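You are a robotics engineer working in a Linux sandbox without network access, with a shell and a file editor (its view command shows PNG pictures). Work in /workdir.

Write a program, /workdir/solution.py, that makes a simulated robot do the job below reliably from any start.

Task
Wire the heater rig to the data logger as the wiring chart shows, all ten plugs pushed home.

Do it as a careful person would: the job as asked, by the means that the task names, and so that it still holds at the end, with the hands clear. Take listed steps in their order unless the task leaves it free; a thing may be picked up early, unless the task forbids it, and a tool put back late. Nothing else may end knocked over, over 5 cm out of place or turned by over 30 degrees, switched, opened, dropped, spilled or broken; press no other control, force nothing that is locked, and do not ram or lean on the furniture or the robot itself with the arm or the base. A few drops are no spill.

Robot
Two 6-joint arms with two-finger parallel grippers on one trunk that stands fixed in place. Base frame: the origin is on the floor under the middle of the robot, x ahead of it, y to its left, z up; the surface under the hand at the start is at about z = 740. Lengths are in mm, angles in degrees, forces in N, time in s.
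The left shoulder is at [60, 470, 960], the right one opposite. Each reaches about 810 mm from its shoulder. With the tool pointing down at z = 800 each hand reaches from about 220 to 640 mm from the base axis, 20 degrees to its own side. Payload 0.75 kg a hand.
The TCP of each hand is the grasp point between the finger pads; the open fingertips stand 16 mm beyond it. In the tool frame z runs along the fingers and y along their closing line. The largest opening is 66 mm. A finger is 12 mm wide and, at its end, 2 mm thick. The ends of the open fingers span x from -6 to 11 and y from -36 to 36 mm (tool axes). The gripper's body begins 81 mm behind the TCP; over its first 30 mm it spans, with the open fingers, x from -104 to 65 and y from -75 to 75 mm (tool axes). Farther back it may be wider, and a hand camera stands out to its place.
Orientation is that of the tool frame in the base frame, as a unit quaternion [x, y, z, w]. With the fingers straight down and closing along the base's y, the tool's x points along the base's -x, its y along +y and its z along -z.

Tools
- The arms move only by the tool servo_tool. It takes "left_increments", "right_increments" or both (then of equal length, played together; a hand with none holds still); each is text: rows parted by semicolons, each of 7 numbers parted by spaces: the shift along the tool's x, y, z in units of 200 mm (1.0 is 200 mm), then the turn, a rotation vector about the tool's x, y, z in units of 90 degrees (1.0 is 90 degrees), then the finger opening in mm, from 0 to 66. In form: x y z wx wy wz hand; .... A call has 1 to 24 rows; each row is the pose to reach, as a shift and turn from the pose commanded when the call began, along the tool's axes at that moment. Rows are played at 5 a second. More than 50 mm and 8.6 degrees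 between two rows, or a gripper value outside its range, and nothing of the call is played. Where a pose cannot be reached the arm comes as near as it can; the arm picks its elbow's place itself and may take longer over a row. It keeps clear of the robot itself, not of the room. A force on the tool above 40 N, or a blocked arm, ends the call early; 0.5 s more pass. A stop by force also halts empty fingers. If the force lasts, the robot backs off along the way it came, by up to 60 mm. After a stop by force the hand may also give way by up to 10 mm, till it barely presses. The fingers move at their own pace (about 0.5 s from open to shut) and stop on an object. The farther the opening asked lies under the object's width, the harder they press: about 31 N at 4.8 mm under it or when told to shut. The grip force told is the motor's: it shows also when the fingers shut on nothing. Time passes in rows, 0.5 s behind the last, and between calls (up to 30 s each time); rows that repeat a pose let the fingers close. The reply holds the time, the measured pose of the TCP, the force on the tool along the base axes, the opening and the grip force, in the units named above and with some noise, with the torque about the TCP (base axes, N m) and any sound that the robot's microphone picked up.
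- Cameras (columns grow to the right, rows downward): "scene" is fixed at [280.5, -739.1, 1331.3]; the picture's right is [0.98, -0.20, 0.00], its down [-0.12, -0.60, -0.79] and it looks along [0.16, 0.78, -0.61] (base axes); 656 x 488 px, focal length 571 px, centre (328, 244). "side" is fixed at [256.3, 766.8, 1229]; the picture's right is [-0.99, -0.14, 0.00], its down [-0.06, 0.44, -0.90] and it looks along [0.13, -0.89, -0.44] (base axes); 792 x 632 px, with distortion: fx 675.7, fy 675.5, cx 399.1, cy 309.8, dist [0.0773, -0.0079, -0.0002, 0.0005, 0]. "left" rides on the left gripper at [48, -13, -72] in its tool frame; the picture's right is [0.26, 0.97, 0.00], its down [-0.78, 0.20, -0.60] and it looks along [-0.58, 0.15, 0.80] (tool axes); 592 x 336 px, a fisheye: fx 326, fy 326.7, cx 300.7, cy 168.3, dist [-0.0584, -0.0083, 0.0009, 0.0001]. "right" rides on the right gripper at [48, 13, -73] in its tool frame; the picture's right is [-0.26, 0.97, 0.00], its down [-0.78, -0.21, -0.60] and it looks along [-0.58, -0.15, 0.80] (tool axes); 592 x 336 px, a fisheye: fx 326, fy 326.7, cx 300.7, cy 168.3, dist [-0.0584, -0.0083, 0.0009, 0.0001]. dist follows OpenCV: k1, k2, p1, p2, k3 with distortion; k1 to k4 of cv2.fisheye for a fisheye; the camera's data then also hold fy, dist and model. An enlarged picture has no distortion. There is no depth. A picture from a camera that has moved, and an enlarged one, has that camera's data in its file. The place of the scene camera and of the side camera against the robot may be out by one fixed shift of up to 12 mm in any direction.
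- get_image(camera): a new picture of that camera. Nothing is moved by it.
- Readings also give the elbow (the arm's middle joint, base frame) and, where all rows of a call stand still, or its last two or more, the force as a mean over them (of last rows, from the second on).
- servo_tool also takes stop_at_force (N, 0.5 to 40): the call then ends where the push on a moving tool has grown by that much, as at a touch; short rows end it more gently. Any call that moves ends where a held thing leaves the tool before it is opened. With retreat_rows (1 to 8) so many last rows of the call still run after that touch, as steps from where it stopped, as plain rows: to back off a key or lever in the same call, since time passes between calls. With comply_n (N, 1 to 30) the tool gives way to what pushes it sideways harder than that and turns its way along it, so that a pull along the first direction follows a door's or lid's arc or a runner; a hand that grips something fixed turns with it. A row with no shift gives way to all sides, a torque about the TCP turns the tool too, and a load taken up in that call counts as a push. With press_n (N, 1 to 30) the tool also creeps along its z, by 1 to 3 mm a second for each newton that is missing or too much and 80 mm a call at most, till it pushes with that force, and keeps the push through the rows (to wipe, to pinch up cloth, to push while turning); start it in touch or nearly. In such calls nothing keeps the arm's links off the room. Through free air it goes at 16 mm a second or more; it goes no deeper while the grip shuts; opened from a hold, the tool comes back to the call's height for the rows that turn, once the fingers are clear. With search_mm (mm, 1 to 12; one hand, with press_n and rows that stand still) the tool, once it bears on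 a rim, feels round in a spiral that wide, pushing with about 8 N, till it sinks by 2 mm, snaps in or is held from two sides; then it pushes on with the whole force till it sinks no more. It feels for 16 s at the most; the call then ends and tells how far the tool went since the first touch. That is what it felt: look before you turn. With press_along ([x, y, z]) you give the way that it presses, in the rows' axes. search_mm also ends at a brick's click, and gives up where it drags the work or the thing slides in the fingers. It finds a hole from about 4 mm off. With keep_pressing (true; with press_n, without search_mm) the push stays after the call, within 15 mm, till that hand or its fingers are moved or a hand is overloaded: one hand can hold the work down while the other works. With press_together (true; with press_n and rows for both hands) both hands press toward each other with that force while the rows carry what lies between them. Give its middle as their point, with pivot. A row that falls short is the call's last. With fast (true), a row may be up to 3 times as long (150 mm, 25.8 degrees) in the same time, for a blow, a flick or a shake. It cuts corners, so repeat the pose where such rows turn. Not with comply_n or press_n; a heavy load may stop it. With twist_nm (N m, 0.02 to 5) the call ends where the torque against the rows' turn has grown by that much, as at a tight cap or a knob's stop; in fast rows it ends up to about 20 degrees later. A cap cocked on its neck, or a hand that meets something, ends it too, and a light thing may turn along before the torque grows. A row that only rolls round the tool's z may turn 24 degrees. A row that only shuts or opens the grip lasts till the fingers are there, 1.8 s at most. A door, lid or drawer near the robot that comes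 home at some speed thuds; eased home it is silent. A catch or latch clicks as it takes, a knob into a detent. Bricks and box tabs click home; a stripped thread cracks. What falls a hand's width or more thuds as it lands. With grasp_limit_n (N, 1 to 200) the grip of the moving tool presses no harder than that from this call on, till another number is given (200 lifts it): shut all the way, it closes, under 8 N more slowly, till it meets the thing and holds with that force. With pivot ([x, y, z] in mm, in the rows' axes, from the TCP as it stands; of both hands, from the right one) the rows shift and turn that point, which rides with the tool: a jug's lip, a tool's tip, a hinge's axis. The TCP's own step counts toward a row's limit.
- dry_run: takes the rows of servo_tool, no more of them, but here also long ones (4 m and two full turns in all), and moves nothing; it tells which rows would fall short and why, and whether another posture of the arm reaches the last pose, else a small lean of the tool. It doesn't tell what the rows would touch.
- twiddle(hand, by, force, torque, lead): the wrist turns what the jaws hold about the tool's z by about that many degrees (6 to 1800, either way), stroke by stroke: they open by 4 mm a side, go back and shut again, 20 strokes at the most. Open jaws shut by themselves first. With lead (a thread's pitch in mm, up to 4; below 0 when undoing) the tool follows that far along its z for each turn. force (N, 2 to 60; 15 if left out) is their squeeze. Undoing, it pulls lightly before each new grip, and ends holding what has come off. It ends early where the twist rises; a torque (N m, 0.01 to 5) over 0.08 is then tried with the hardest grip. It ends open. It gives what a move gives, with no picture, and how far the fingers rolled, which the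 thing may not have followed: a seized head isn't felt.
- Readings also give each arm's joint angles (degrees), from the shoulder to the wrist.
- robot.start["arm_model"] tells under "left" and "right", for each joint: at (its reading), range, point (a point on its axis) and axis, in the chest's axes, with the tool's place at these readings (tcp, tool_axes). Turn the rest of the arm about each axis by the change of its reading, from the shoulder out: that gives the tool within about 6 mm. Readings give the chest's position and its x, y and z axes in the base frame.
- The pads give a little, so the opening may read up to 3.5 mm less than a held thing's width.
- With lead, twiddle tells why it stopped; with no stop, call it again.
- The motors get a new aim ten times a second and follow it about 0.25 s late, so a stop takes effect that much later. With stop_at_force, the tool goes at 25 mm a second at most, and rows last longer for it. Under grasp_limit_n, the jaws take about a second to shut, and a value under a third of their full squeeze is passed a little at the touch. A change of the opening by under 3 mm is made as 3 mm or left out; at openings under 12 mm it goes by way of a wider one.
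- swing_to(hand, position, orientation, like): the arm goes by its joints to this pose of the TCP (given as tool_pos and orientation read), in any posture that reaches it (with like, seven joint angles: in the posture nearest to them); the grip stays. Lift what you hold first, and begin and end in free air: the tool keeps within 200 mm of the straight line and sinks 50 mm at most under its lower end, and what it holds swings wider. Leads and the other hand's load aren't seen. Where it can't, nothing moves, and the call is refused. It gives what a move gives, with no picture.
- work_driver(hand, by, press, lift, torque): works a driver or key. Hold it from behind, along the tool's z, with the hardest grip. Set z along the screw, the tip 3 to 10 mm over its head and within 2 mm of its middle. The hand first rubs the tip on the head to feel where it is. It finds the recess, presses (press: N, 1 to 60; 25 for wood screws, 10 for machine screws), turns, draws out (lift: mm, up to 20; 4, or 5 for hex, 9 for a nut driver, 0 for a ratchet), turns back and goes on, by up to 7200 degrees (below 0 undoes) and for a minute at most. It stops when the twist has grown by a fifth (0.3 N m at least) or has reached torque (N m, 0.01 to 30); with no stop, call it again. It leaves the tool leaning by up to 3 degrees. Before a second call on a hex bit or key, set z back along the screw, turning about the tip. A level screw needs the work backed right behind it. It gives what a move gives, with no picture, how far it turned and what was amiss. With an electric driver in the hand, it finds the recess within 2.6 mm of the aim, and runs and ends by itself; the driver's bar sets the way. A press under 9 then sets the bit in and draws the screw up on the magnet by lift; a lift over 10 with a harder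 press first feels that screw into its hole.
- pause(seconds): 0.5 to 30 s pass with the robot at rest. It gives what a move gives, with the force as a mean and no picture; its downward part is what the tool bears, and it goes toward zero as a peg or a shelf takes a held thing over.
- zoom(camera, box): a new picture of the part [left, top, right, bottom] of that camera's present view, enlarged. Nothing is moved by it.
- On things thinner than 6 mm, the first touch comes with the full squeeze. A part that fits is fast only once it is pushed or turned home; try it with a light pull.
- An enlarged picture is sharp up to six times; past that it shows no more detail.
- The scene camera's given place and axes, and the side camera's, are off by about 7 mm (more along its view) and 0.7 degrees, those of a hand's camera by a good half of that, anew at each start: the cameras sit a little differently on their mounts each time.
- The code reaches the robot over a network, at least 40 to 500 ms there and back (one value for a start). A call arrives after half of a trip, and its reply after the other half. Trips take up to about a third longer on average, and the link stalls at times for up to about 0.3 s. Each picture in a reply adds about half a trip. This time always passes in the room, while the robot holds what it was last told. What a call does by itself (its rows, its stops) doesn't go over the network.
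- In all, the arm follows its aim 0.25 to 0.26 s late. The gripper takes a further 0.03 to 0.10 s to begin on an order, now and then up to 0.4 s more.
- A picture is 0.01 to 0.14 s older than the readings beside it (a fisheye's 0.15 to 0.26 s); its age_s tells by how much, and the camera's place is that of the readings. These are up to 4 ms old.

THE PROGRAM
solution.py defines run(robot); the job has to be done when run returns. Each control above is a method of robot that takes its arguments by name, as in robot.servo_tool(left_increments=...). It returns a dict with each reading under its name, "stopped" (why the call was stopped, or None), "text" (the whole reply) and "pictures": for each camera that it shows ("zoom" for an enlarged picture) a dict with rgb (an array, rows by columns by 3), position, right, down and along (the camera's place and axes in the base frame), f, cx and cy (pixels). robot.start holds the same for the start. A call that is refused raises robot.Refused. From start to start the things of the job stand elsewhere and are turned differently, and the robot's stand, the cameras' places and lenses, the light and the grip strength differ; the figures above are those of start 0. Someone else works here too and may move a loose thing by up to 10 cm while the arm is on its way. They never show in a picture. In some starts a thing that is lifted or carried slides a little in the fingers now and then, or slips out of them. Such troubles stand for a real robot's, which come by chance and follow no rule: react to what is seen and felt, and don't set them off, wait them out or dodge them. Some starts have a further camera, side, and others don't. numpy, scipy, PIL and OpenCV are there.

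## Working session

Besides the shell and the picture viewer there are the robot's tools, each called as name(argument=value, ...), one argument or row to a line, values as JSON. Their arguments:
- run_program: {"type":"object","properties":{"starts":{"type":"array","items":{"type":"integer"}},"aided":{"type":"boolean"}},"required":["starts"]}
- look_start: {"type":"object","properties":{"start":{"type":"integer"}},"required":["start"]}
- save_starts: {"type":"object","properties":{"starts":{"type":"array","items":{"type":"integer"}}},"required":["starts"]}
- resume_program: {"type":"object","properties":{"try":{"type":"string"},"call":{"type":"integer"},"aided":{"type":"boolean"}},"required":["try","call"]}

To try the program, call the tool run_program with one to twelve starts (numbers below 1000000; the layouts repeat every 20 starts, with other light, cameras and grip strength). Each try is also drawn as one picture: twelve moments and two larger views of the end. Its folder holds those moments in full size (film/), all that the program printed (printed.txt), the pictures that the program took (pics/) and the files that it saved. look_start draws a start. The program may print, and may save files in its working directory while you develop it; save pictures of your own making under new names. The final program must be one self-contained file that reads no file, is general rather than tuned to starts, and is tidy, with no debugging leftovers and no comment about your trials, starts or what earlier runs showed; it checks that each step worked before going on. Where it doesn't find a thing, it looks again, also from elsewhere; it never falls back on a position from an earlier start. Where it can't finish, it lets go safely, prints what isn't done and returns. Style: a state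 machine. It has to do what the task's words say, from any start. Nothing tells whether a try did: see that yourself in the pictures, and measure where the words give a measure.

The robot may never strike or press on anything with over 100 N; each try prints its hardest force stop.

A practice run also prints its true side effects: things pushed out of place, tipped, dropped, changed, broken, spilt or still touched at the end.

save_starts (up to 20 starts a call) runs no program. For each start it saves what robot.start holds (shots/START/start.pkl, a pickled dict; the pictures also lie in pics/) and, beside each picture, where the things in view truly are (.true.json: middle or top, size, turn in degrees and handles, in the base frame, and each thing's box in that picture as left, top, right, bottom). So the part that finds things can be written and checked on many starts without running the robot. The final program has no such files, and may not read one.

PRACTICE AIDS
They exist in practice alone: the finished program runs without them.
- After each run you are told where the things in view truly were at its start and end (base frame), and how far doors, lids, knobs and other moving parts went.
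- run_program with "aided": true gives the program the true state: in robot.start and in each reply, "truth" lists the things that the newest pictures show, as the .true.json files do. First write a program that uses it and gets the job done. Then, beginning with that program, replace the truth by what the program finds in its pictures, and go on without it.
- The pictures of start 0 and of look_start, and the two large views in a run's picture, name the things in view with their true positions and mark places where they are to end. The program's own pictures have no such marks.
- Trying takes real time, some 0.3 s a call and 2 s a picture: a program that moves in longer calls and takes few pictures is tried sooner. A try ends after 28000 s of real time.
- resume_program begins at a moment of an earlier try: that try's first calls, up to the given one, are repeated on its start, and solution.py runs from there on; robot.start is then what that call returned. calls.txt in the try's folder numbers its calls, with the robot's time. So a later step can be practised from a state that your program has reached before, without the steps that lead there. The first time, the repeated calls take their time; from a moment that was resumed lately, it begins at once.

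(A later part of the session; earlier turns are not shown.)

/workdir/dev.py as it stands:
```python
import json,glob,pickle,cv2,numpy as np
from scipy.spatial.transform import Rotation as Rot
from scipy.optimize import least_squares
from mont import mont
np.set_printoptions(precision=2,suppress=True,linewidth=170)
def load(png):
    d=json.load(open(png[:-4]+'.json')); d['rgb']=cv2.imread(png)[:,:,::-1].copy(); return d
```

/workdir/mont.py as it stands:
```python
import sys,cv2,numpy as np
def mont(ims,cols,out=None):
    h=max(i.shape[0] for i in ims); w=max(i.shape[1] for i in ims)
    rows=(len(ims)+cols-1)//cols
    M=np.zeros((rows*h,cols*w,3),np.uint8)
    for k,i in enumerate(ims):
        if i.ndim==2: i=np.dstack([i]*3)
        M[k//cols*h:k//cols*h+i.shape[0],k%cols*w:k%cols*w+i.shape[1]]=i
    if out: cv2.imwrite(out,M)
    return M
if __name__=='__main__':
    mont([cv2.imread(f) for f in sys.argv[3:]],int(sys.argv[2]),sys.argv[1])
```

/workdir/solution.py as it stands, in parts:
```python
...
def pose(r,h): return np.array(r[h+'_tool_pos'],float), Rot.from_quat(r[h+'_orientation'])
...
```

View /workdir/v/a.png

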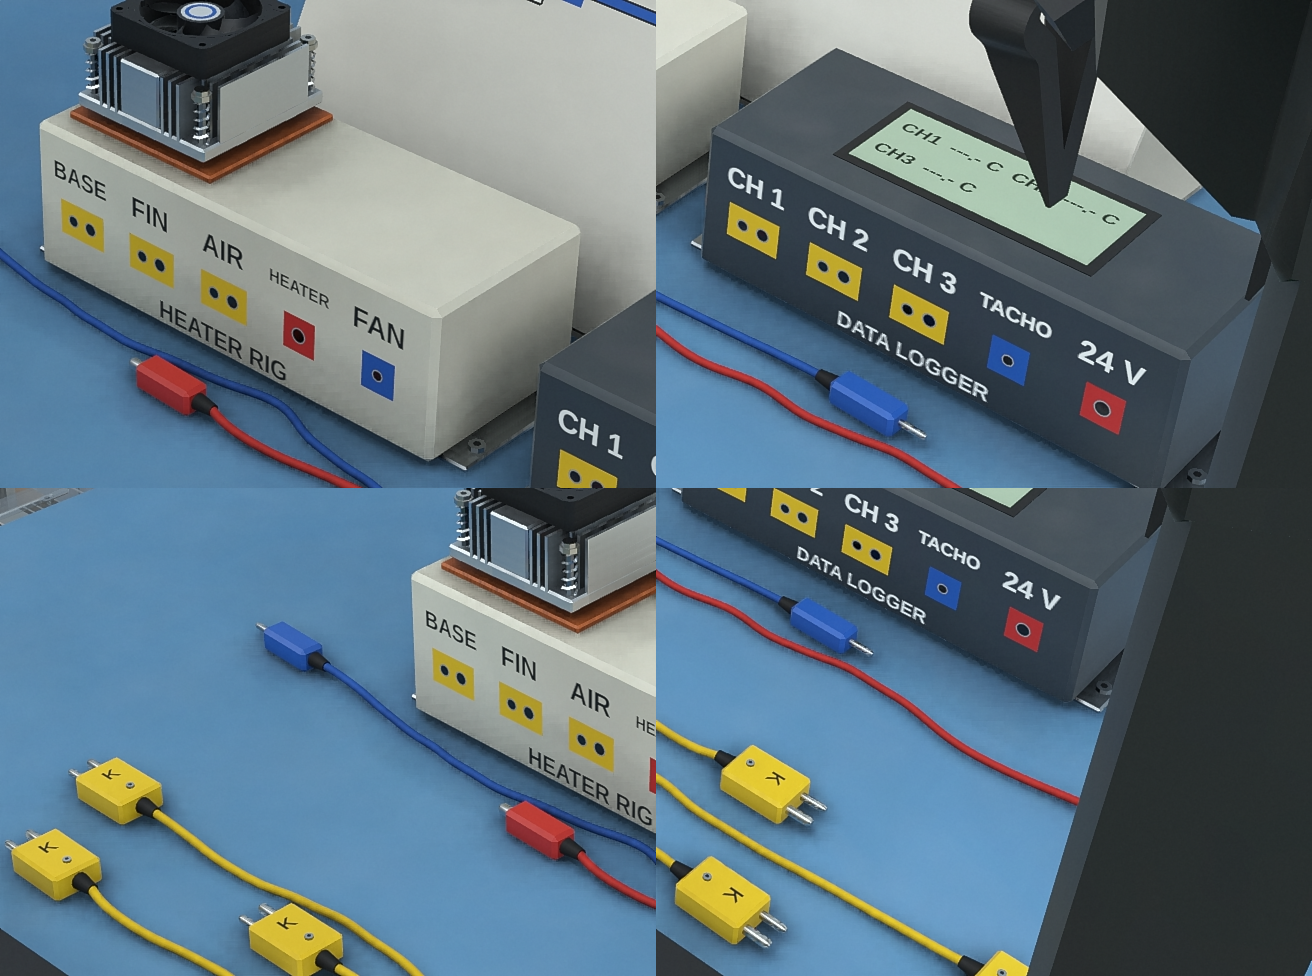

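View /workdir/v/b.png

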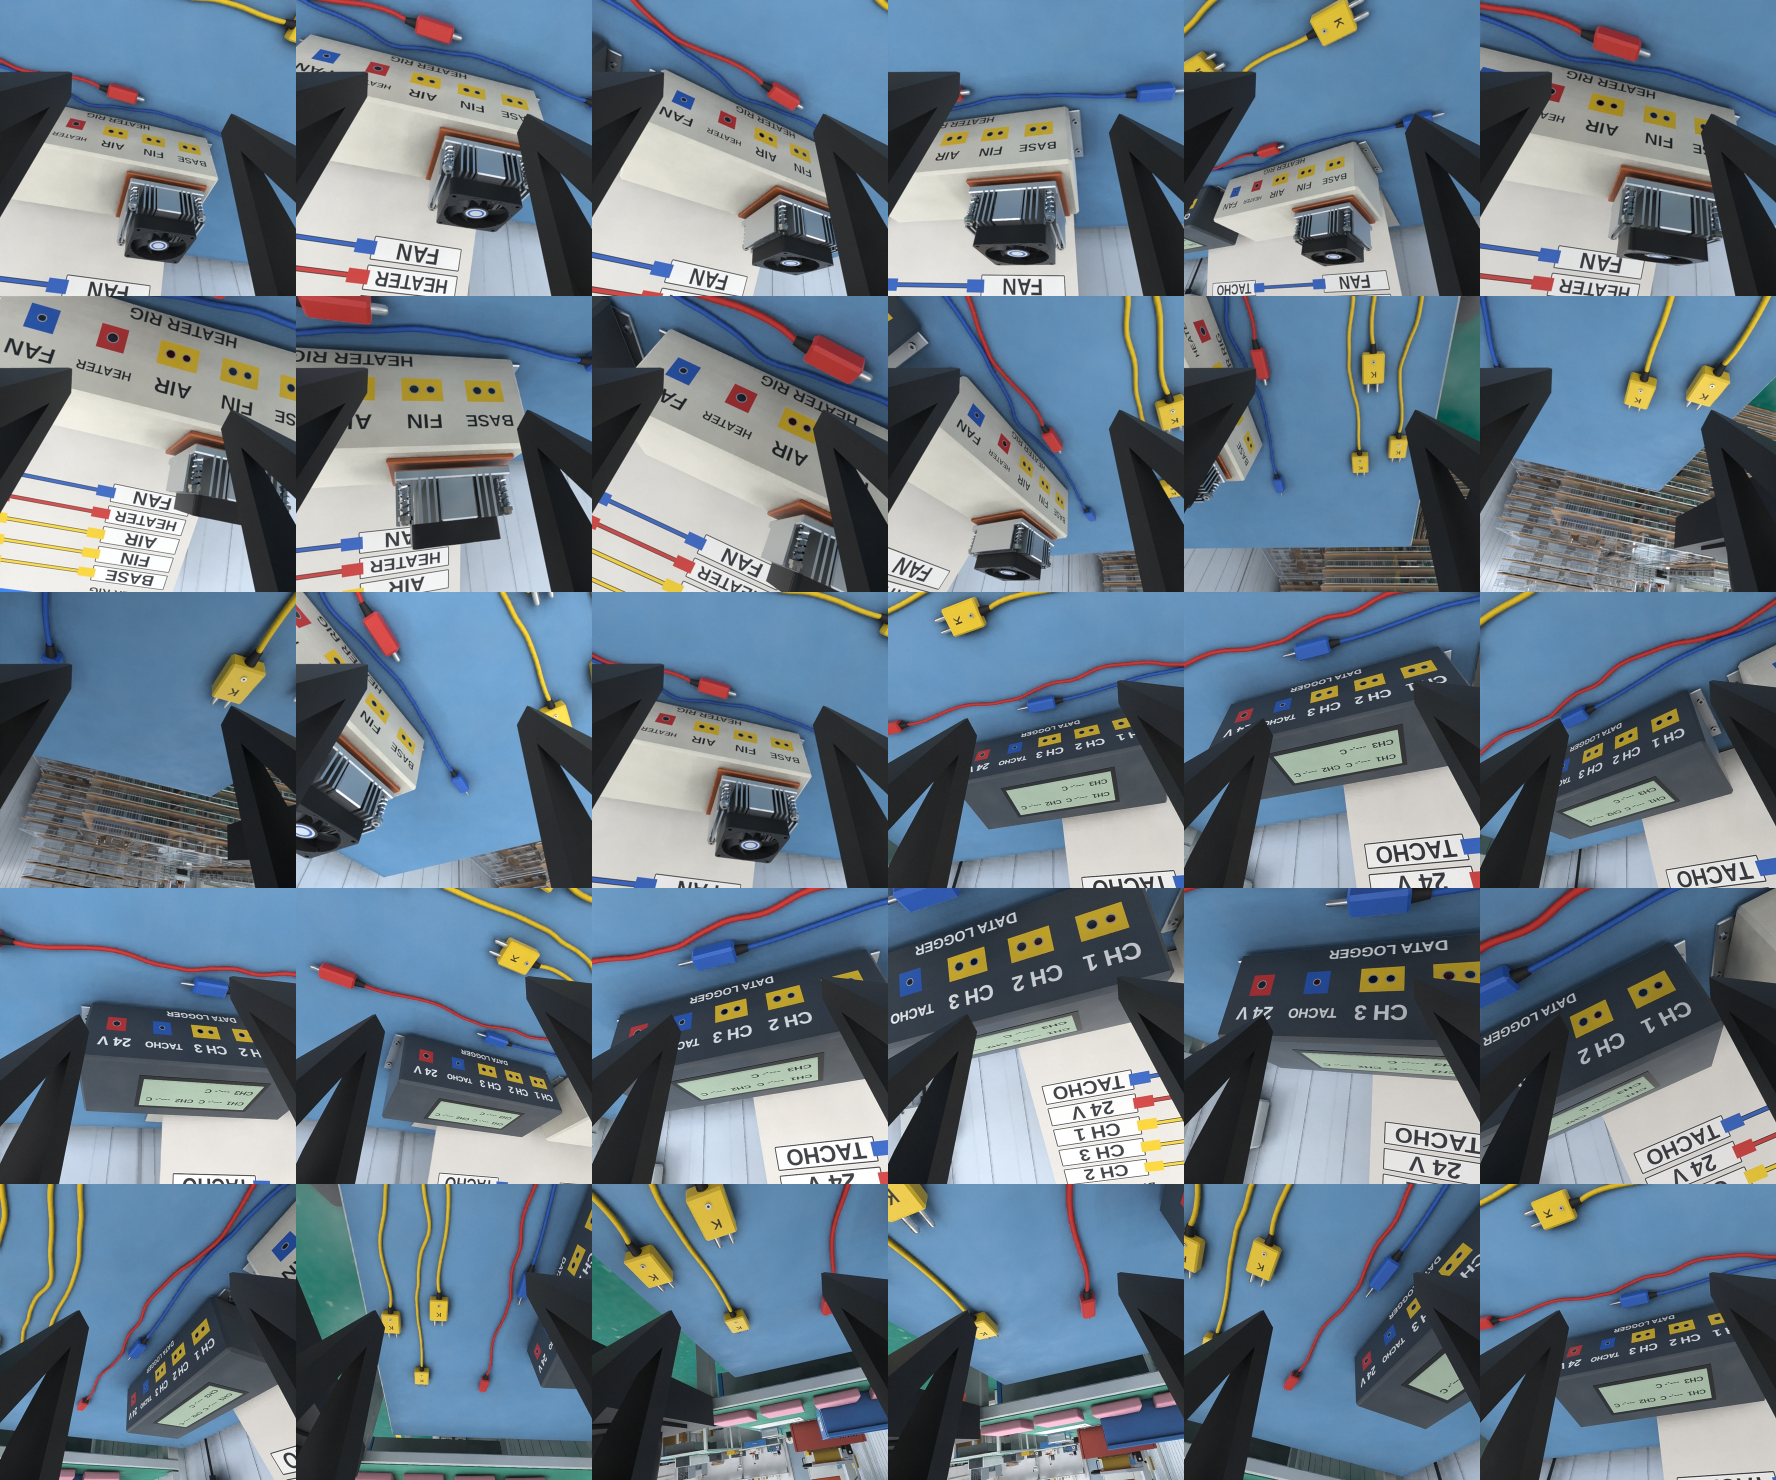

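```bash
cd /workdir; mkdir -p src; cat > src/a_geom.py <<'E'
import itertools

import cv2
import numpy as np
from scipy.optimize import least_squares
from scipy.spatial.transform import Rotation


# ---------------------------------------------------------------- geometry

def frame(pos=(0, 0, 0), yaw=0.0, pitch=0.0, roll=0.0):
    """A 4 x 4 pose from a position and yaw, pitch and roll in degrees."""
    T = np.eye(4)
    T[:3, :3] = Rotation.from_euler("ZYX", [yaw, pitch, roll], degrees=True).as_matrix()
    T[:3, 3] = pos
    return T


def shift(x=0.0, y=0.0, z=0.0):
    T = np.eye(4)
    T[:3, 3] = x, y, z
    return T


def twist(v):
    """A pose from a shift (mm) and a rotation vector (degrees)."""
    T = np.eye(4)
    T[:3, :3] = cv2.Rodrigues(np.radians(np.asarray(v[3:6], float)))[0]
    T[:3, 3] = v[:3]
    return T


def untwist(T):
    return np.r_[T[:3, 3], Rotation.from_matrix(T[:3, :3]).as_rotvec(degrees=True)]


def inv(T):
    U = np.eye(4)
    U[:3, :3] = T[:3, :3].T
    U[:3, 3] = -T[:3, :3].T @ T[:3, 3]
    return U


def apply(T, points):
    return np.asarray(points, float) @ T[:3, :3].T + T[:3, 3]


def angles(T):
    """Yaw, pitch and roll of a pose, in degrees."""
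    return Rotation.from_matrix(T[:3, :3]).as_euler("ZYX", degrees=True)


def wrap(angle):
    return (angle + 180.0) % 360.0 - 180.0


def norm(v):
    return np.linalg.norm(v, axis=-1)


def unit(v):
    return v / np.maximum(norm(v), 1e-9)[..., None]


def blend(A, B, share):
    """The pose that lies this share of the way from A to B."""
    return A @ twist(untwist(inv(A) @ B) * share)


# ---------------------------------------------------------------- pictures

class Picture:
    """A picture with its camera model; pose takes camera axes to the base frame."""

    def __init__(self, data):
        self.rgb = np.asarray(data["rgb"], np.float32)
        self.height, self.width = self.rgb.shape[:2]
        self.pose = np.eye(4)
        axes = np.array([data["right"], data["down"], data["along"]], float).T
        self.pose[:3, :3] = Rotation.from_matrix(axes).as_matrix()
        self.pose[:3, 3] = data["position"]
        self.focal = np.array([data["f"], data.get("fy", data["f"])], float)
        self.centre = np.array([data["cx"], data["cy"]], float) - 0.5
        self.model = data.get("model")
        self.dist = np.asarray(data.get("dist", np.zeros(5)), float)

    @property
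    def eye(self):
        return self.pose[:3, 3]

    def project(self, points):
        v = (np.asarray(points, float) - self.eye) @ self.pose[:3, :3]
        k = self.dist
        if self.model == "fisheye":
            r = np.maximum(norm(v[..., :2]), 1e-9)
            t = np.minimum(np.arctan2(r, v[..., 2]), 1.6)
            s = t * t
            xy = v[..., :2] * (t * (1 + s * (k[0] + s * (k[1] + s * (k[2] + s * k[3])))) / r)[..., None]
        else:
            xy = v[..., :2] / np.maximum(v[..., 2:], 1e-3)
            s = np.minimum((xy ** 2).sum(-1), 1.5)
            xy = xy * (1 + s * (k[0] + s * k[1]))[..., None]
        return xy * self.focal + self.centre

    def rays(self, pixels):
        xy = (np.asarray(pixels, float) - self.centre) / self.focal
        r = np.maximum(norm(xy), 1e-9)
        k, t = self.dist, r
        for _ in range(8):
            s = t * t
            t = r / (1 + s * (k[0] + s * k[1]))
        if self.model != "fisheye":
            t = np.arctan(t)
        v = np.concatenate([xy * (np.sin(t) / r)[..., None], np.cos(t)[..., None]], -1)
        return v @ self.pose[:3, :3].T

    def on_plane(self, pixels, point, normal):
        rays = self.rays(pixels)
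        return self.eye + rays * (((point - self.eye) @ normal) / (rays @ normal))[..., None]

    def inside(self, pixels, margin=2):
        u, v = pixels[..., 0], pixels[..., 1]
        return (u > margin) & (v > margin) & (u < self.width - 1 - margin) & (v < self.height - 1 - margin)


def sample(image, pixels):
    """The image's values at a two-dimensional array of pixel positions."""
    pixels = pixels.astype(np.float32)
    return cv2.remap(image, pixels[..., 0], pixels[..., 1], cv2.INTER_LINEAR, borderMode=cv2.BORDER_REPLICATE)
E
cat > t.py <<'E'
from dev import *
exec(open('src/a_geom.py').read())
def masks(rgb):
    r,g,b=cv2.split(cv2.GaussianBlur(rgb,(0,0),1)+8)
    return {'Y':(b<.55*g)&(g>.65*r)&(r>60),'R':(g<.55*r)&(b<.6*r)&(r>60),'B':(g<.62*b)&(r<.5*b)&(b>70)}
def quads(p):
    out=[]
    for c,m in masks(p.rgb).items():
        cs,hi=cv2.findContours(m.astype(np.uint8),cv2.RETR_CCOMP,cv2.CHAIN_APPROX_NONE)
        for k,cn in enumerate(cs):
            if hi[0][k][3]>=0 or cv2.contourArea(cn)<300: continue
            holes=[cs[j] for j in range(len(cs)) if hi[0][j][3]==k and cv2.contourArea(cs[j])>15]
            q=cv2.approxPolyDP(cn,.03*cv2.arcLength(cn,True),True)[:,0].astype(float)
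            if len(q)!=4 or len(holes)!=(2 if c=='Y' else 1) or cv2.contourArea(q.astype(np.float32))<.9*cv2.contourArea(cn): continue
            w={'Y':[.5,.5,-1],'R':[1,-.5,-.5],'B':[-.7,-.3,1]}[c]; S=p.rgb@np.float32(w)
            L=[];ok=True
            for i in range(4):
                a,b=q[i],q[(i+1)%4]; t=unit(b-a); n=np.array([-t[1],t[0]])
                if n@(a-q.mean(0))<0:n=-n
                P=a+np.linspace(.15,.85,20)[:,None]*(b-a); s=np.arange(-4,4.01,.25)
                v=sample(S,P[:,None]+s[None,:,None]*n); g=np.maximum(-np.diff(v,axis=1),0); g=np.maximum(g-.3*g.max(1,keepdims=True),0); o=(g*(s[:-1]+.125)).sum(1)/g.sum(1)
                E=P+o[:,None]*n; m=E.mean(0); _,sv,V=np.linalg.svd(E-m); L.append(np.r_[V[1],-V[1]@m]); ok&=sv[1]/4.5<.2
            if not ok: continue
            Q=np.array([np.cross(L[i-1],L[i]) for i in range(4)]); Q=Q[:,:2]/Q[:,2:]
            out.append((c,Q,[cv2.fitEllipse(h)[0] for h in holes]))
    return out
if __name__=='__main__':
  for s in (0,9):
    st,log=pickle.load(open(f'runs/003_start{s}/log.pkl','rb'))
    for k,(c,z,r) in enumerate(log):
        if 'zoom' not in z['pictures']: continue
        p=Picture(z['pictures']['zoom']); Q=quads(p)
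        if len(Q)<3: continue
        # rectify with free face pose, unit pitch
        def pts(x):
            T=frame([0,0,0],x[0],x[1],x[2]); n=T[:3,0]
            o=[]
            for c_,q,h in Q:
                W=p.on_plane(np.r_[q,h],p.eye+n*100,n); o.append(apply(inv(T),W)[:,1:])
            return o
        def res(x):
            o=pts(x); sc=np.mean([np.ptp(a[:4,1]) for a in o]); R=[]
            top=[];bot=[]
            for a in o:
                z=np.sort(a[:4,1]); y=np.sort(a[:4,0]); top+=list(z[2:]); bot+=list(z[:2]); R+=[y[1]-y[0],y[3]-y[2]]
            ys=np.sort([a[:4,0].mean() for a in o]); d=np.diff(ys); n=np.round(d/d.min()); d=d/n
            return np.r_[R,np.array(top)-np.mean(top),np.array(bot)-np.mean(bot),3*(d-d.mean())]/d.mean()*40
        f=least_squares(res,[0,0,0]); o=pts(f.x); ys=np.sort([a[:4,0].mean() for a in o]); d=np.diff(ys); d=(d/np.round(d/d.min())).mean(); sc=40/d
        print(s,k,c,f.x,'rms %.2f'%np.sqrt(np.mean(f.fun**2)),'dist %.1f'%(100*sc),' '.join('%s %.1fx%.1f'%(q[0],sc*np.diff(np.sort(a[:4,0]).reshape(2,2).mean(1))[0],sc*np.diff(np.sort(a[:4,1]).reshape(2,2).mean(1))[0]) for q,a in zip(Q,o)), (sc*(o[0][4:]-o[0][:4].mean(0))).ravel(), 'mid',apply(frame([0,0,0],*f.x),[100*sc,*(sc*(np.mean([a[:4].mean(0) for a in o],0)-apply(inv(frame([0,0,0],*f.x)),p.eye)[1:]))])+p.eye if len(o)==5 else '')
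E
python3 t.py
```

```text
0 4 side [ 0.09 -0.24  0.14] rms 0.04 dist 245.2 Y 24.9x16.0 Y 24.9x16.0 R 16.0x16.0 B 15.8x15.9 [ 4.37 -0.53 -5.59 -0.48] mid 
0 5 side [-4.87 -4.07 -8.67] rms 0.39 dist 331.1 R 16.2x21.9 B 15.7x21.4 B 14.3x20.6 [-0.88 -0.76] mid 
0 8 left [-1.51  2.14 -1.32] rms 0.06 dist 185.2 Y 24.5x15.7 Y 24.5x15.6 R 15.6x15.7 [ 5.21 -0.21 -4.95 -0.3 ] mid 
0 10 left [-1.08  1.48 -0.64] rms 0.06 dist 152.2 Y 24.5x15.9 Y 24.5x15.9 Y 24.6x15.9 [ 5.2  -0.25 -4.73 -0.34] mid 
0 12 left [-0.65  2.07  0.18] rms 0.19 dist 174.8 Y 24.3x15.8 Y 24.6x15.9 R 15.8x16.0 B 14.7x16.0 [ 5.25 -0.33 -4.54 -0.24] mid 
0 14 left [ 0.18  1.56 -0.18] rms 0.22 dist 174.4 Y 24.8x15.7 Y 24.6x15.6 Y 24.4x15.5 R 14.6x15.7 [ 4.9  -0.05 -5.14 -0.22] mid 
0 18 left [-0.45  2.65  0.05] rms 0.05 dist 170.8 Y 24.6x15.6 Y 24.6x15.6 Y 24.6x15.6 [ 5.14 -0.15 -4.8  -0.19] mid 
0 20 left [0.7  1.26 1.3 ] rms 0.05 dist 161.5 Y 24.7x15.8 Y 24.7x15.8 Y 24.6x15.8 R 15.8x15.8 B 15.8x15.8 [ 5.18 -0.15 -4.83 -0.15] mid [518.75 129.59 783.52]
0 24 left [0.27 1.02 0.75] rms 0.04 dist 162.7 Y 24.7x15.8 R 15.8x15.8 B 15.7x15.7 [ 5.09 -0.14 -4.94 -0.12] mid 
0 50 right [-1.3   1.37  1.35] rms 0.03 dist 153.5 Y 25.1x16.3 Y 25.1x16.3 Y 25.1x16.2 R 16.3x16.3 B 16.2x16.3 [-5.09 -0.22  4.92 -0.17] mid [ 510.97 -167.45  782.24]
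0 52 right [-1.37  1.5   1.53] rms 0.02 dist 154.3 Y 25.1x16.2 R 16.3x16.3 B 16.2x16.2 [ 4.98 -0.15 -5.   -0.13] mid 
9 0 scene [0.16 0.58 0.05] rms 0.09 dist 634.1 Y 24.8x16.0 Y 24.8x15.9 Y 24.8x16.0 R 15.9x16.0 B 15.9x16.0 [-4.66 -0.32  5.32 -0.26] mid [394.39  59.44 831.67]
9 1 scene [-0.01  0.62 -0.11] rms 0.04 dist 630.9 Y 25.1x16.3 Y 25.1x16.3 Y 25.2x16.4 R 16.2x16.4 B 16.2x16.3 [-4.85 -0.26  5.16 -0.23] mid [ 392.48 -200.05  833.84]
9 2 scene [-2.09  2.44 -1.88] rms 0.09 dist 601.6 Y 24.7x14.9 Y 24.7x14.9 Y 24.8x14.9 [-4.63 -0.29  5.36 -0.25] mid 
9 3 scene [-0.02  0.71 -0.09] rms 0.06 dist 631.6 Y 25.2x16.4 R 16.3x16.3 B 16.3x16.4 [-4.75 -0.31  5.21 -0.31] mid 
9 8 left [ 0.26  2.68 -0.13] rms 0.02 dist 136.5 Y 24.7x15.7 Y 24.6x15.8 R 15.8x15.8 [ 5.24 -0.43 -4.84 -0.52] mid 
9 10 left [0.65 2.83 0.08] rms 0.04 dist 106.2 Y 24.7x15.7 Y 24.7x15.7 R 15.9x15.7 B 15.9x15.7 [ 5.25 -0.45 -4.78 -0.47] mid 
9 12 left [0.59 2.55 0.39] rms 0.05 dist 124.4 Y 24.7x15.8 R 15.8x15.8 B 15.8x15.8 [ 5.28 -0.34 -4.69 -0.34] mid 
9 14 left [ 0.83  2.31 -0.25] rms 0.03 dist 128.0 Y 24.7x15.9 Y 24.7x15.8 Y 24.7x15.8 [-5.31 -0.3   4.75 -0.3 ] mid 
9 16 left [ 0.66  2.31 -0.54] rms 0.06 dist 183.2 Y 24.6x15.7 Y 24.6x15.7 Y 24.6x15.7 [-5.25 -0.29  4.71 -0.24] mid 
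9 20 left [2.47 0.91 0.82] rms 0.03 dist 115.4 Y 24.8x15.9 Y 24.8x15.9 R 15.9x16.0 B 15.9x15.9 [ 5.15 -0.21 -4.88 -0.25] mid 
9 26 left [0.23 3.04 0.52] rms 0.05 dist 124.5 Y 24.7x15.8 R 15.8x15.7 B 15.8x15.8 [ 5.36 -0.45 -4.52 -0.36] mid 
9 36 left [ 0.26  3.22 -0.17] rms 0.04 dist 135.8 Y 24.7x15.5 Y 24.7x15.6 Y 24.7x15.5 [ 5.22 -0.4  -4.84 -0.42] mid 
9 48 right [ 7.74 29.43  4.48] rms 1.47 dist 154.4 Y 25.6x12.5 Y 24.6x12.2 B 13.6x12.7 [-5.15 -0.31  5.12 -0.36] mid 
9 50 right [ 1.87  0.85 -0.26] rms 0.04 dist 108.4 Y 25.1x16.2 Y 25.0x16.2 Y 25.0x16.2 B 16.2x16.2 [-5.17 -0.23  4.84 -0.21] mid 
9 52 right [1.91 1.28 0.22] rms 0.01 dist 109.3 Y 25.0x16.2 R 16.2x16.3 B 16.2x16.2 [-5.   -0.22  4.99 -0.21] mid 
```

```bash
cd /workdir; cat > x1.py <<'E'
import pickle
def tool(r,h):
    T=np.eye(4); T[:3,:3]=Rotation.from_quat(r[h+'_orientation']).as_matrix(); T[:3,3]=r[h+'_tool_pos']; return T
def aim(p,yaw,tilt): return frame(p,yaw)@frame(pitch=180-tilt)
def run(robot):
    np.set_printoptions(precision=1,suppress=True)
    S={'r':robot.start}; log=[]
    cmd={h:tool(S['r'],h) for h in('left','right')}
    def go(h,T,gap,hold=1,step=30,**k):
        v=untwist(inv(cmd[h])@T)
        n=int(max(1,np.ceil(norm(v[:3])/step),np.ceil(norm(v[3:])/7)))
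        rows=[np.r_[v[:3]*i/n/200,v[3:]*i/n/90,gap] for i in range(1,n+1)]; rows+=[rows[-1]]*hold
        r=S['r']=robot.servo_tool(**{h+'_increments':';'.join(' '.join('%.5f'%v for v in x) for x in rows)},**k)
        cmd[h]=T if not r['stopped'] else tool(r,h); Q=tool(r,h)
        print(h,'at',Q[:3,3],'err',Q[:3,3]-T[:3,3],r[h+'_wrist_force'],r[h+'_finger_gap'],r[h+'_finger_force'],r['stopped'])
        return r
    def settle(h,T,gap):
        go(h,T,gap)
        for i in range(2):
            C=cmd[h].copy(); C[:3,3]+=T[:3,3]-tool(S['r'],h)[:3,3]; go(h,C,gap)
    def zoom(c,P,size,name):
        p=Picture(robot.get_image(camera=c)['pictures'][c]); u=p.project(np.array(P,float)); s=p.focal[0]*size/2/norm(P-p.eye)
        z=robot.zoom(camera=c,box=[int(max(0,u[0]-s)),int(max(0,u[1]-s)),int(min(p.width,u[0]+s)),int(min(p.height,u[1]+s))]); log.append((name,c,z,S['r']))
    go('right',aim([330,-330,1000],0,0),66)
    for P,head,W,sock in(([375,280,746],94,25,[560,178,772]),([450,315,746],92,14,[560,40,772])):
        d=frame(yaw=head)[:3,0]; P=np.array(P,float)-8*d
        go('left',aim(P+[0,0,120],head,25),W+20)
        settle('left',aim(P+[0,0,45]-10*d,head,25),W+20); zoom('left',P+8*d,90,'above')
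        settle('left',aim(P+[0,0,24],head,25),W+20); zoom('left',P+8*d,90,'near')
        C=cmd['left'].copy(); C[2,3]-=24
        r=go('left',C,W+20,step=2,stop_at_force=5); print(r['text'])
        zoom('side',P+[0,0,10],100,'touch'); zoom('scene',P+[0,0,10],100,'touch'); zoom('left',P+8*d,90,'touch')
        C=cmd['left'].copy(); C[2,3]+=3; go('left',C,W+20)
        go('left',C,0,hold=3); zoom('side',P+[0,0,10],100,'shut')
        C=C.copy(); C[2,3]+=45; go('left',C,0); zoom('side',P+[0,0,55],100,'up'); zoom('left',apply(tool(S['r'],'left'),[0,0,12]),70,'up')
        go('left',aim([450,sock[1],800],0,25),0)
        settle('left',aim([sock[0]-55,sock[1],781],0,25),0); zoom('left',apply(tool(S['r'],'left'),[-10,0,12]),100,'pre'); zoom('left',apply(tool(S['r'],'left'),[-10,0,12]),60,'pre');zoom('side',np.array(sock)-[30,0,0],140,'pre')
        go('left',aim([450,sock[1],800],0,25),0)
        go('left',aim([450,sock[1],764],0,25),0); go('left',cmd['left'],W+15,hold=2); go('left',aim([450,sock[1],860],0,25),W+15)
    pickle.dump((robot.start,log),open('log.pkl','wb'))
E
cat src/a_geom.py x1.py > solution.py
```

```text
(no output)
```

run_program(
  starts=[0],
  aided=true,
)

```text
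start 0: the program ran to its end; ended at 65 s after 83 calls; force stops 0; side effects: none; picture: runs/004_start0/film.png
truly, at the start (base frame, mm): thermocouple lead middle [314.0, -8.0, 742.0]; thermocouple plug middle [312.0, 242.0, 746.0], turned 0.0 degrees; thermocouple plug middle [315.0, -257.0, 746.0], turned -180.0 degrees; thermocouple lead middle [350.0, -82.0, 742.0]; thermocouple plug middle [358.0, 167.0, 746.0], turned 1.0 degrees; thermocouple plug middle [330.0, -330.0, 746.0], turned 175.0 degrees; thermocouple lead middle [395.0, 32.0, 742.0]; thermocouple plug middle [375.0, 280.0, 746.0], turned 4.0 degrees; thermocouple plug middle [412.0, -217.0, 746.0], turned -176.0 degrees; heater lead middle [438.0, -86.0, 743.0]; heater plug middle [491.0, 147.0, 746.0], turned -10.0 degrees; heater plug middle [425.0, -328.0, 746.0], turned 173.0 degrees; fan lead middle [459.0, 65.0, 742.0]; fan plug middle [450.0, 315.0, 746.0], turned 2.0 degrees; fan plug middle [471.0, -184.0, 746.0], turned -178.0 degrees
truly, at the end (base frame, mm): thermocouple lead middle [314.0, -8.0, 742.0]; thermocouple plug middle [312.0, 242.0, 746.0], turned 0.0 degrees; thermocouple plug middle [315.0, -257.0, 746.0], turned -180.0 degrees; thermocouple lead middle [342.0, -82.0, 742.0]; thermocouple plug middle [341.0, 165.0, 746.0], turned -4.0 degrees; thermocouple plug middle [330.0, -330.0, 746.0], turned 175.0 degrees; thermocouple lead middle [385.0, 9.0, 743.0]; thermocouple plug middle [485.0, 170.0, 748.0], turned -54.0 degrees; thermocouple plug middle [412.0, -219.0, 746.0], turned -175.0 degrees; heater lead middle [437.0, -85.0, 743.0]; heater plug middle [499.0, 146.0, 746.0], turned -21.0 degrees; heater plug middle [425.0, -328.0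, 746.0], turned 173.0 degrees; fan lead middle [448.0, 31.0, 747.0]; fan plug middle [457.0, 31.0, 754.0], turned -29.0 degrees; fan plug middle [457.0, -179.0, 747.0], turned 6.0 degrees; wiring chart middle [748.0, -107.0, 906.0], turned -88.0 degrees
, 0.5, 2.5] 34.1 0.1 None
left at [451.3 296.9 791.4] err [ 1.  -0.   3.1] [-0.2, 0.9, 1.7] 34.1 0.1 None
left at [451.2 296.9 791.3] err [ 1.6 -0.1  3.4] [0.9, 0.9, 1.4] 34.1 0.0 None
left at [450.1 302.8 773.4] err [-0.2 -4.2  3.4] [0.6, -0.7, 2.1] 34.1 0.1 None
left at [450.5 306.5 769.8] err [ 0.  -4.7  3.2] [1.1, -1.1, 2.0] 34.1 0.1 None
left at [450.6 307.  769.7] err [ 0.4 -4.7  2.9] [1.1, -1.1, 1.9] 34.1 0.0 None
left at [449.6 308.2 758. ] err [-0.6 -3.5 15.2] [0.3, -0.1, 2.4] 34.1 0.1 stopped in row 9 (left hand): the force on the tool changed by as much as was asked; the commanded pose now lies on the row's line, as far along as the tool got
clock: 46.0
left_tool_pos: [449.6, 308.2, 758.0]
left_orientation: [0.699, -0.682, -0.153, -0.148]
left_wrist_force: [0.3, -0.1, 2.4]
left_torque: [-0.03, -0.06, -0.05]
left_finger_gap: 34.1
left_finger_force: 0.1
left_joint angles: [32.0, 41.5, 0.0, 91.7, -22.9, 63.0, 136.9]
left_elbow: [265.9, 341.0, 1144.8]
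right_tool_pos: [329.2, -329.5, 998.8]
right_orientation: [0.0, 1.0, -0.001, -0.004]
right_wrist_force: [-0.4, -0.3, -0.1]
right_torque: [-0.02, -0.06, 0.0]
right_finger_gap: 66.0
right_finger_force: 0.1
right_joint angles: [27.5, -8.8, 0.0, 111.7, 0.2, 77.6, 27.4]
right_elbow: [72.1, -464.1, 1266.1]
left joints allow a turn about the tool's z of: [310.0, -30.0]
chest position: [0.0, -0.1, 960.0]
chest axes: [[1.0, 0.0, 0.0], [0.0, 1.0, 0.0], [0.0, 0.0, 1.0]]
stopped in row 9 (left hand): the force on the tool changed by as much as was asked; the commanded pose now lies on the row's line, as far along as the tool got
left at [448.7 308.2 758.2] err [-0.9  0.  -2.8] [0.3, -1.2, -1.9] 34.1 0.1 None
left at [448.8 308.3 758.4] err [-0.8  0.1 -2.6] [2.1, -1.9, -0.6] 13.0 30.7 None
left at [448.1 308.5 799.1] err [-1.5  0.3 -6.9] [4.0, -2.2, -3.3] 13.0 31.0 None
left at [451.3  46.8 799.3] err [ 1.3  6.8 -0.7] [-4.4, 7.3, 1.7] 13.0 31.3 None
left at [499.6  41.  778.9] err [-5.4  1.  -2.1] [-10.9, 9.4, 2.1] 13.0 30.9 None
left at [499.7  37.9 778.1] err [-10.7  -1.1  -5. ] [-13.5, 12.1, 2.5] 13.0 31.1 None
left at [499.8  36.2 778.4] err [-15.9  -4.9  -7.6] [-16.0, 12.4, 2.3] 13.0 30.9 None
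left at [450.8  45.1 787. ] err [  0.8   5.1 -13. ] [6.5, -7.6, -3.7] 13.0 31.3 None
left at [452.5  42.4 765.8] err [2.5 2.4 1.8] [-0.6, 2.2, 2.2] 13.0 30.8 None
left at [452.7  41.9 765.8] err [2.7 1.9 1.8] [1.3, 0.1, 0.6] 28.8 0.0 None
left at [449.5  47.4 843.5] err [ -0.5   7.4 -16.5] [0.2, 0.0, -2.9] 28.8 0.0 None
```

```bash
cd /workdir; cat > t.py <<'E'
from dev import *
st,log=pickle.load(open('runs/004_start0/log.pkl','rb'))
ims=[]
for n,c,z,r in log:
    i=z['pictures']['zoom']['rgb'][:,:,::-1].copy(); i=cv2.resize(i,None,fx=400/i.shape[1],fy=400/i.shape[1],interpolation=cv2.INTER_AREA); cv2.putText(i,n+' '+c,(5,20),0,.6,(255,255,255),2); ims.append(i)
mont(ims[:11]+ims[11:12]+ims[17:],5,'v/a.png')
E
python3 t.py; grep -n "^left at" runs/004_start0/printed.txt | head -24
```

```text
2:left at [375.5 266.3 870.2] err [-0.1 -5.7  4.2] [0.9, -0.9, 2.7] 45.1 0.1 None
3:left at [379.  259.7 796.2] err [ 2.7 -2.3  5.2] [0.8, -0.5, 2.6] 45.1 0.0 None
4:left at [376.9 261.6 790.6] err [ 3.4 -2.8  4.8] [1.1, -1.9, 1.8] 45.1 0.0 None
5:left at [376.7 261.7 790.5] err [ 3.8 -3.1  4.3] [1.2, 0.2, 2.1] 45.1 0.0 None
6:left at [376.9 265.4 774.4] err [ 1.3 -6.6  4.4] [0.3, -1.3, 1.9] 45.1 0.0 None
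7:left at [375.3 271.3 769.7] err [ 1.1 -7.3  4.1] [0.5, -1.2, 1.8] 45.1 0.1 None
8:left at [375.5 271.7 769.5] err [ 1.  -7.7  3.6] [1.3, -1.1, 0.9] 45.1 0.0 None
9:left at [375.4 272.7 759.3] err [ 0.9 -6.7 17.4] [-1.0, 0.3, 3.4] 45.1 0.4 stopped in row 8 (left hand): the force on the tool changed by as much as was asked; the commanded pose now lies on the row's line, as far along as the tool got
31:left at [375.3 272.7 759.4] err [-0.1  0.  -2.9] [2.6, -2.6, -1.0] 45.1 0.0 None
32:left at [375.  273.  759.6] err [-0.4  0.3 -2.7] [0.4, -0.8, 0.3] 24.2 31.2 None
33:left at [373.6 274.6 801.1] err [-1.8  1.9 -6.2] [1.1, -1.6, -3.5] 24.2 31.2 None
34:left at [447.  178.  800.6] err [-3.   0.   0.6] [-5.0, 3.8, 1.9] 24.2 30.8 None
35:left at [499.3 178.4 779.3] err [-5.7  0.4 -1.7] [-7.8, 3.9, 3.5] 24.2 31.0 None
36:left at [499.2 176.8 778.3] err [-11.5  -0.8  -4.4] [-12.8, 6.5, 3.1] 24.2 31.2 None
37:left at [499.4 175.4 778. ] err [-17.1  -3.4  -7.4] [-16.7, 8.1, 2.6] 24.0 30.8 None
38:left at [450.3 181.4 792.5] err [ 0.3  3.4 -7.5] [5.4, -3.6, -3.3] 24.0 31.3 None
39:left at [452.9 178.8 768.4] err [2.9 0.8 4.4] [1.1, 0.0, 2.0] 24.0 31.0 None
40:left at [452.6 178.3 768. ] err [2.6 0.3 4. ] [1.1, -0.6, 1.3] 40.0 0.0 None
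41:left at [446.8 183.8 849.1] err [ -3.2   5.8 -10.9] [-0.5, 1.0, -3.7] 40.0 0.1 None
42:left at [447.2 306.4 865.9] err [-3.1 -0.6 -0.1] [-4.3, 3.2, 0.3] 34.1 0.0 None
43:left at [451.  297.1 793.7] err [0.4 0.1 2.7] [-0.6, 0.5, 2.5] 34.1 0.1 None
44:left at [451.3 296.9 791.4] err [ 1.  -0.   3.1] [-0.2, 0.9, 1.7] 34.1 0.1 None
45:left at [451.2 296.9 791.3] err [ 1.6 -0.1  3.4] [0.9, 0.9, 1.4] 34.1 0.0 None
46:left at [450.1 302.8 773.4] err [-0.2 -4.2  3.4] [0.6, -0.7, 2.1] 34.1 0.1 None
```

View /workdir/v/a.png

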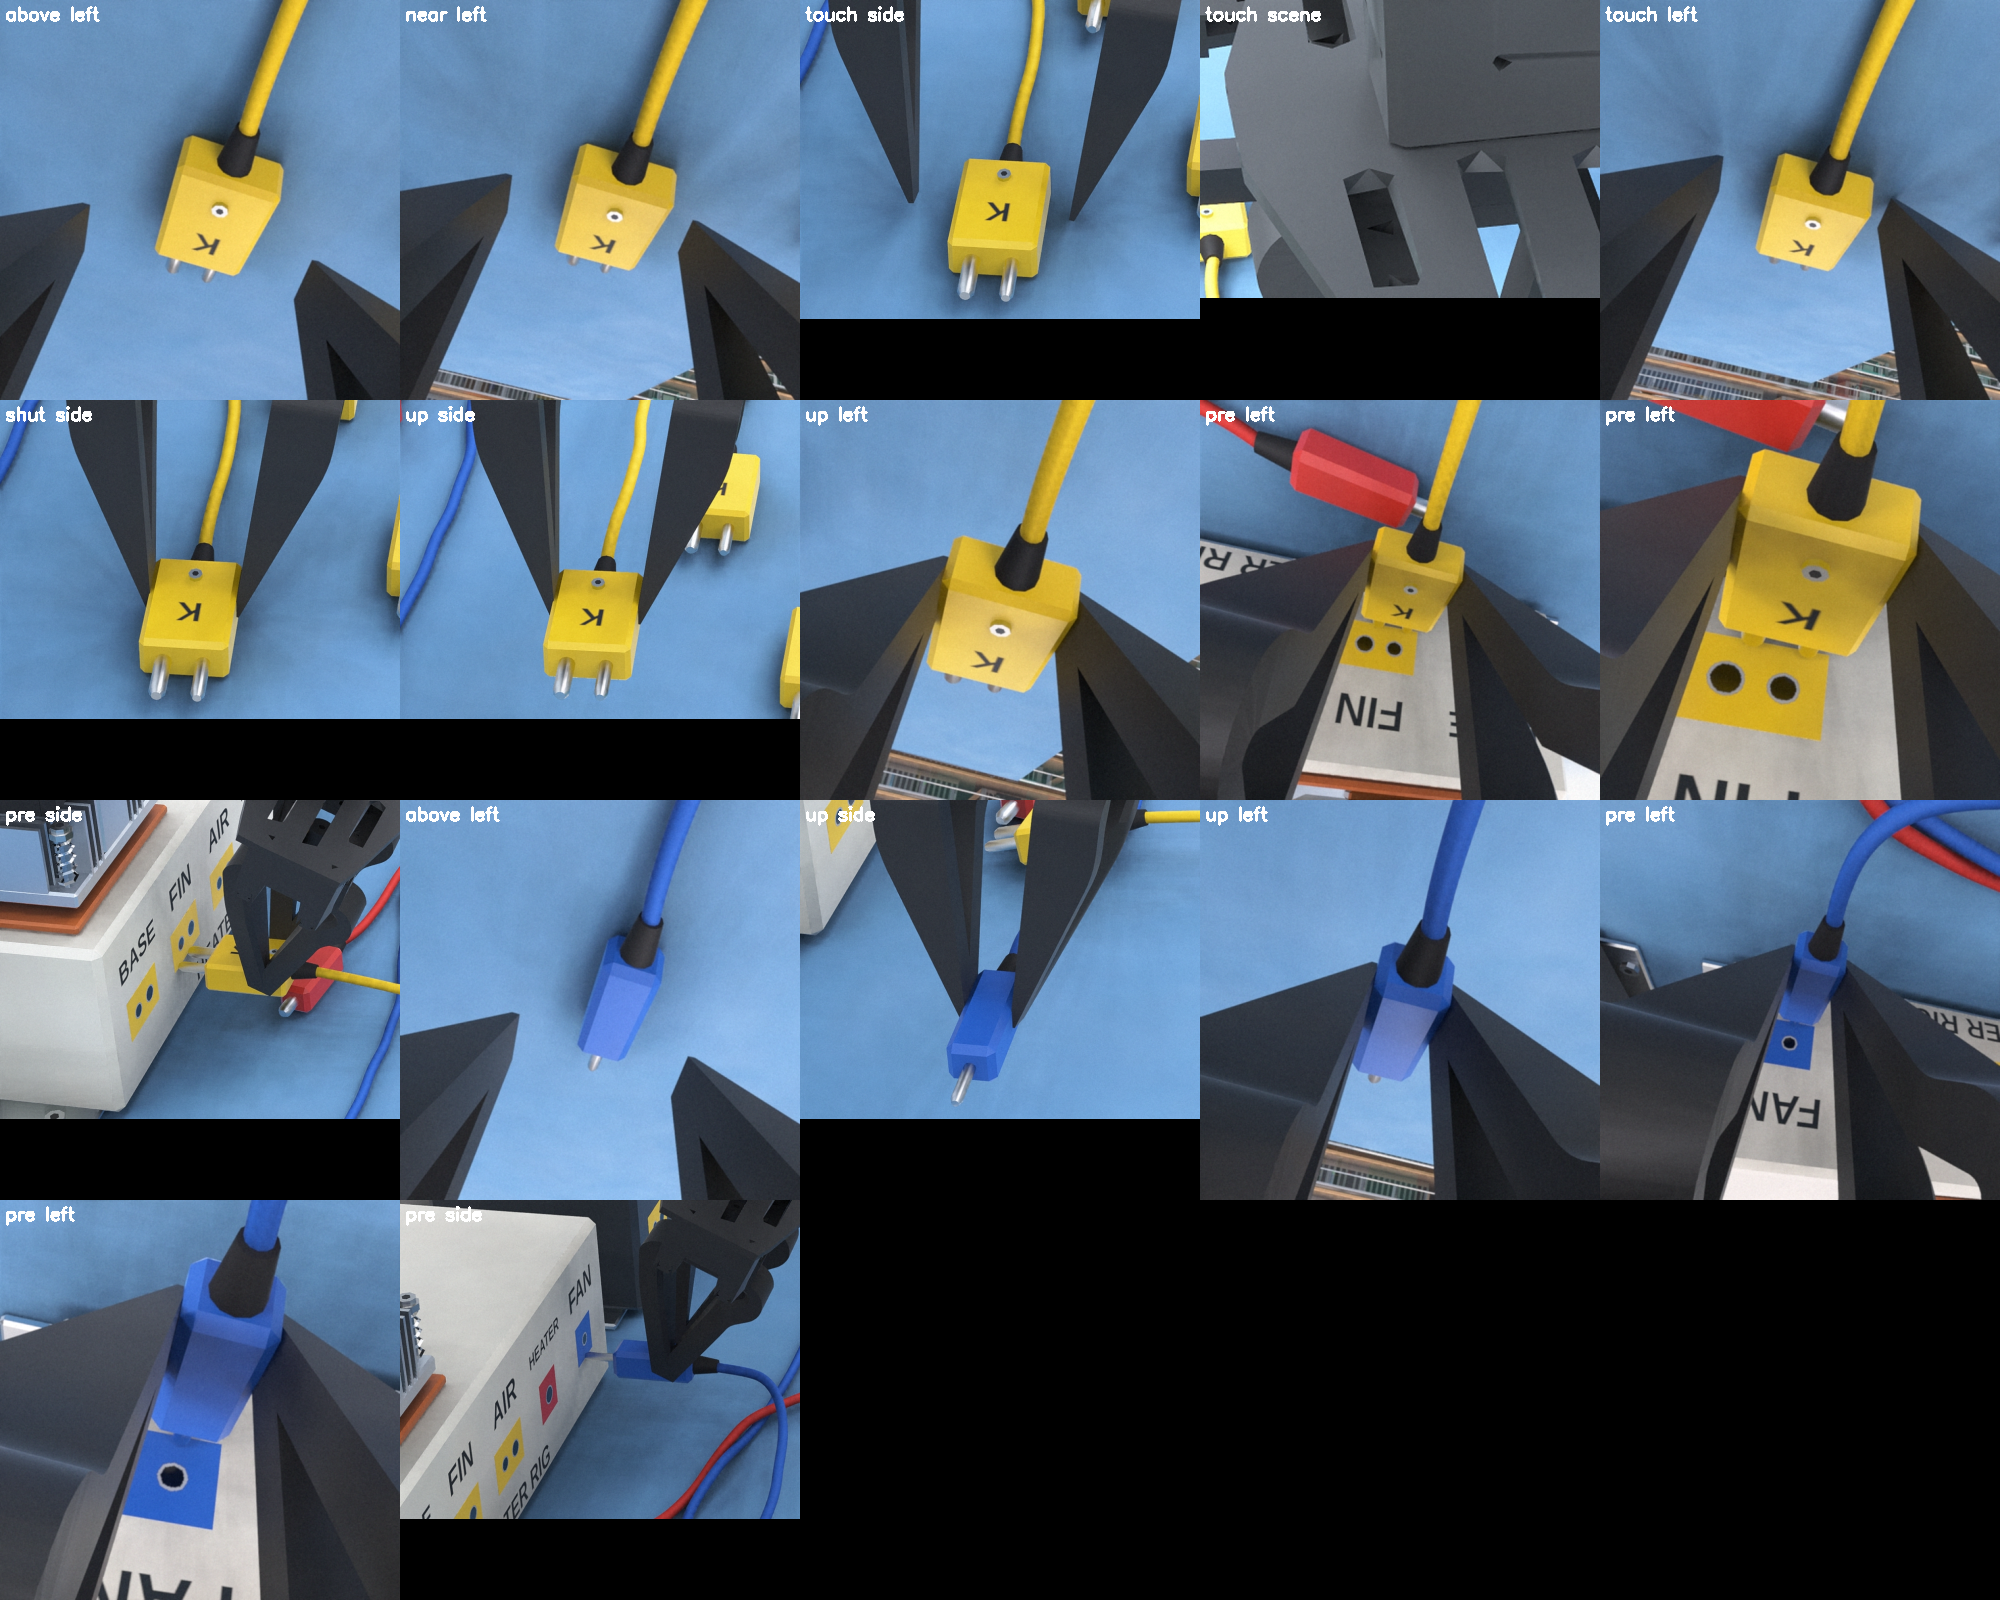

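```bash
cd /workdir; ls runs/004_start0/film; python3 mont.py v/a.png 3 runs/004_start0/film/{03,04,05,09,10,11}*.png
```

```text
00_0s.png
01_5s.png
02_11s.png
03_20s.png
04_26s.png
05_32s.png
06_37s.png
07_42s.png
08_46s.png
09_57s.png
10_63s.png
11_65s.png
```

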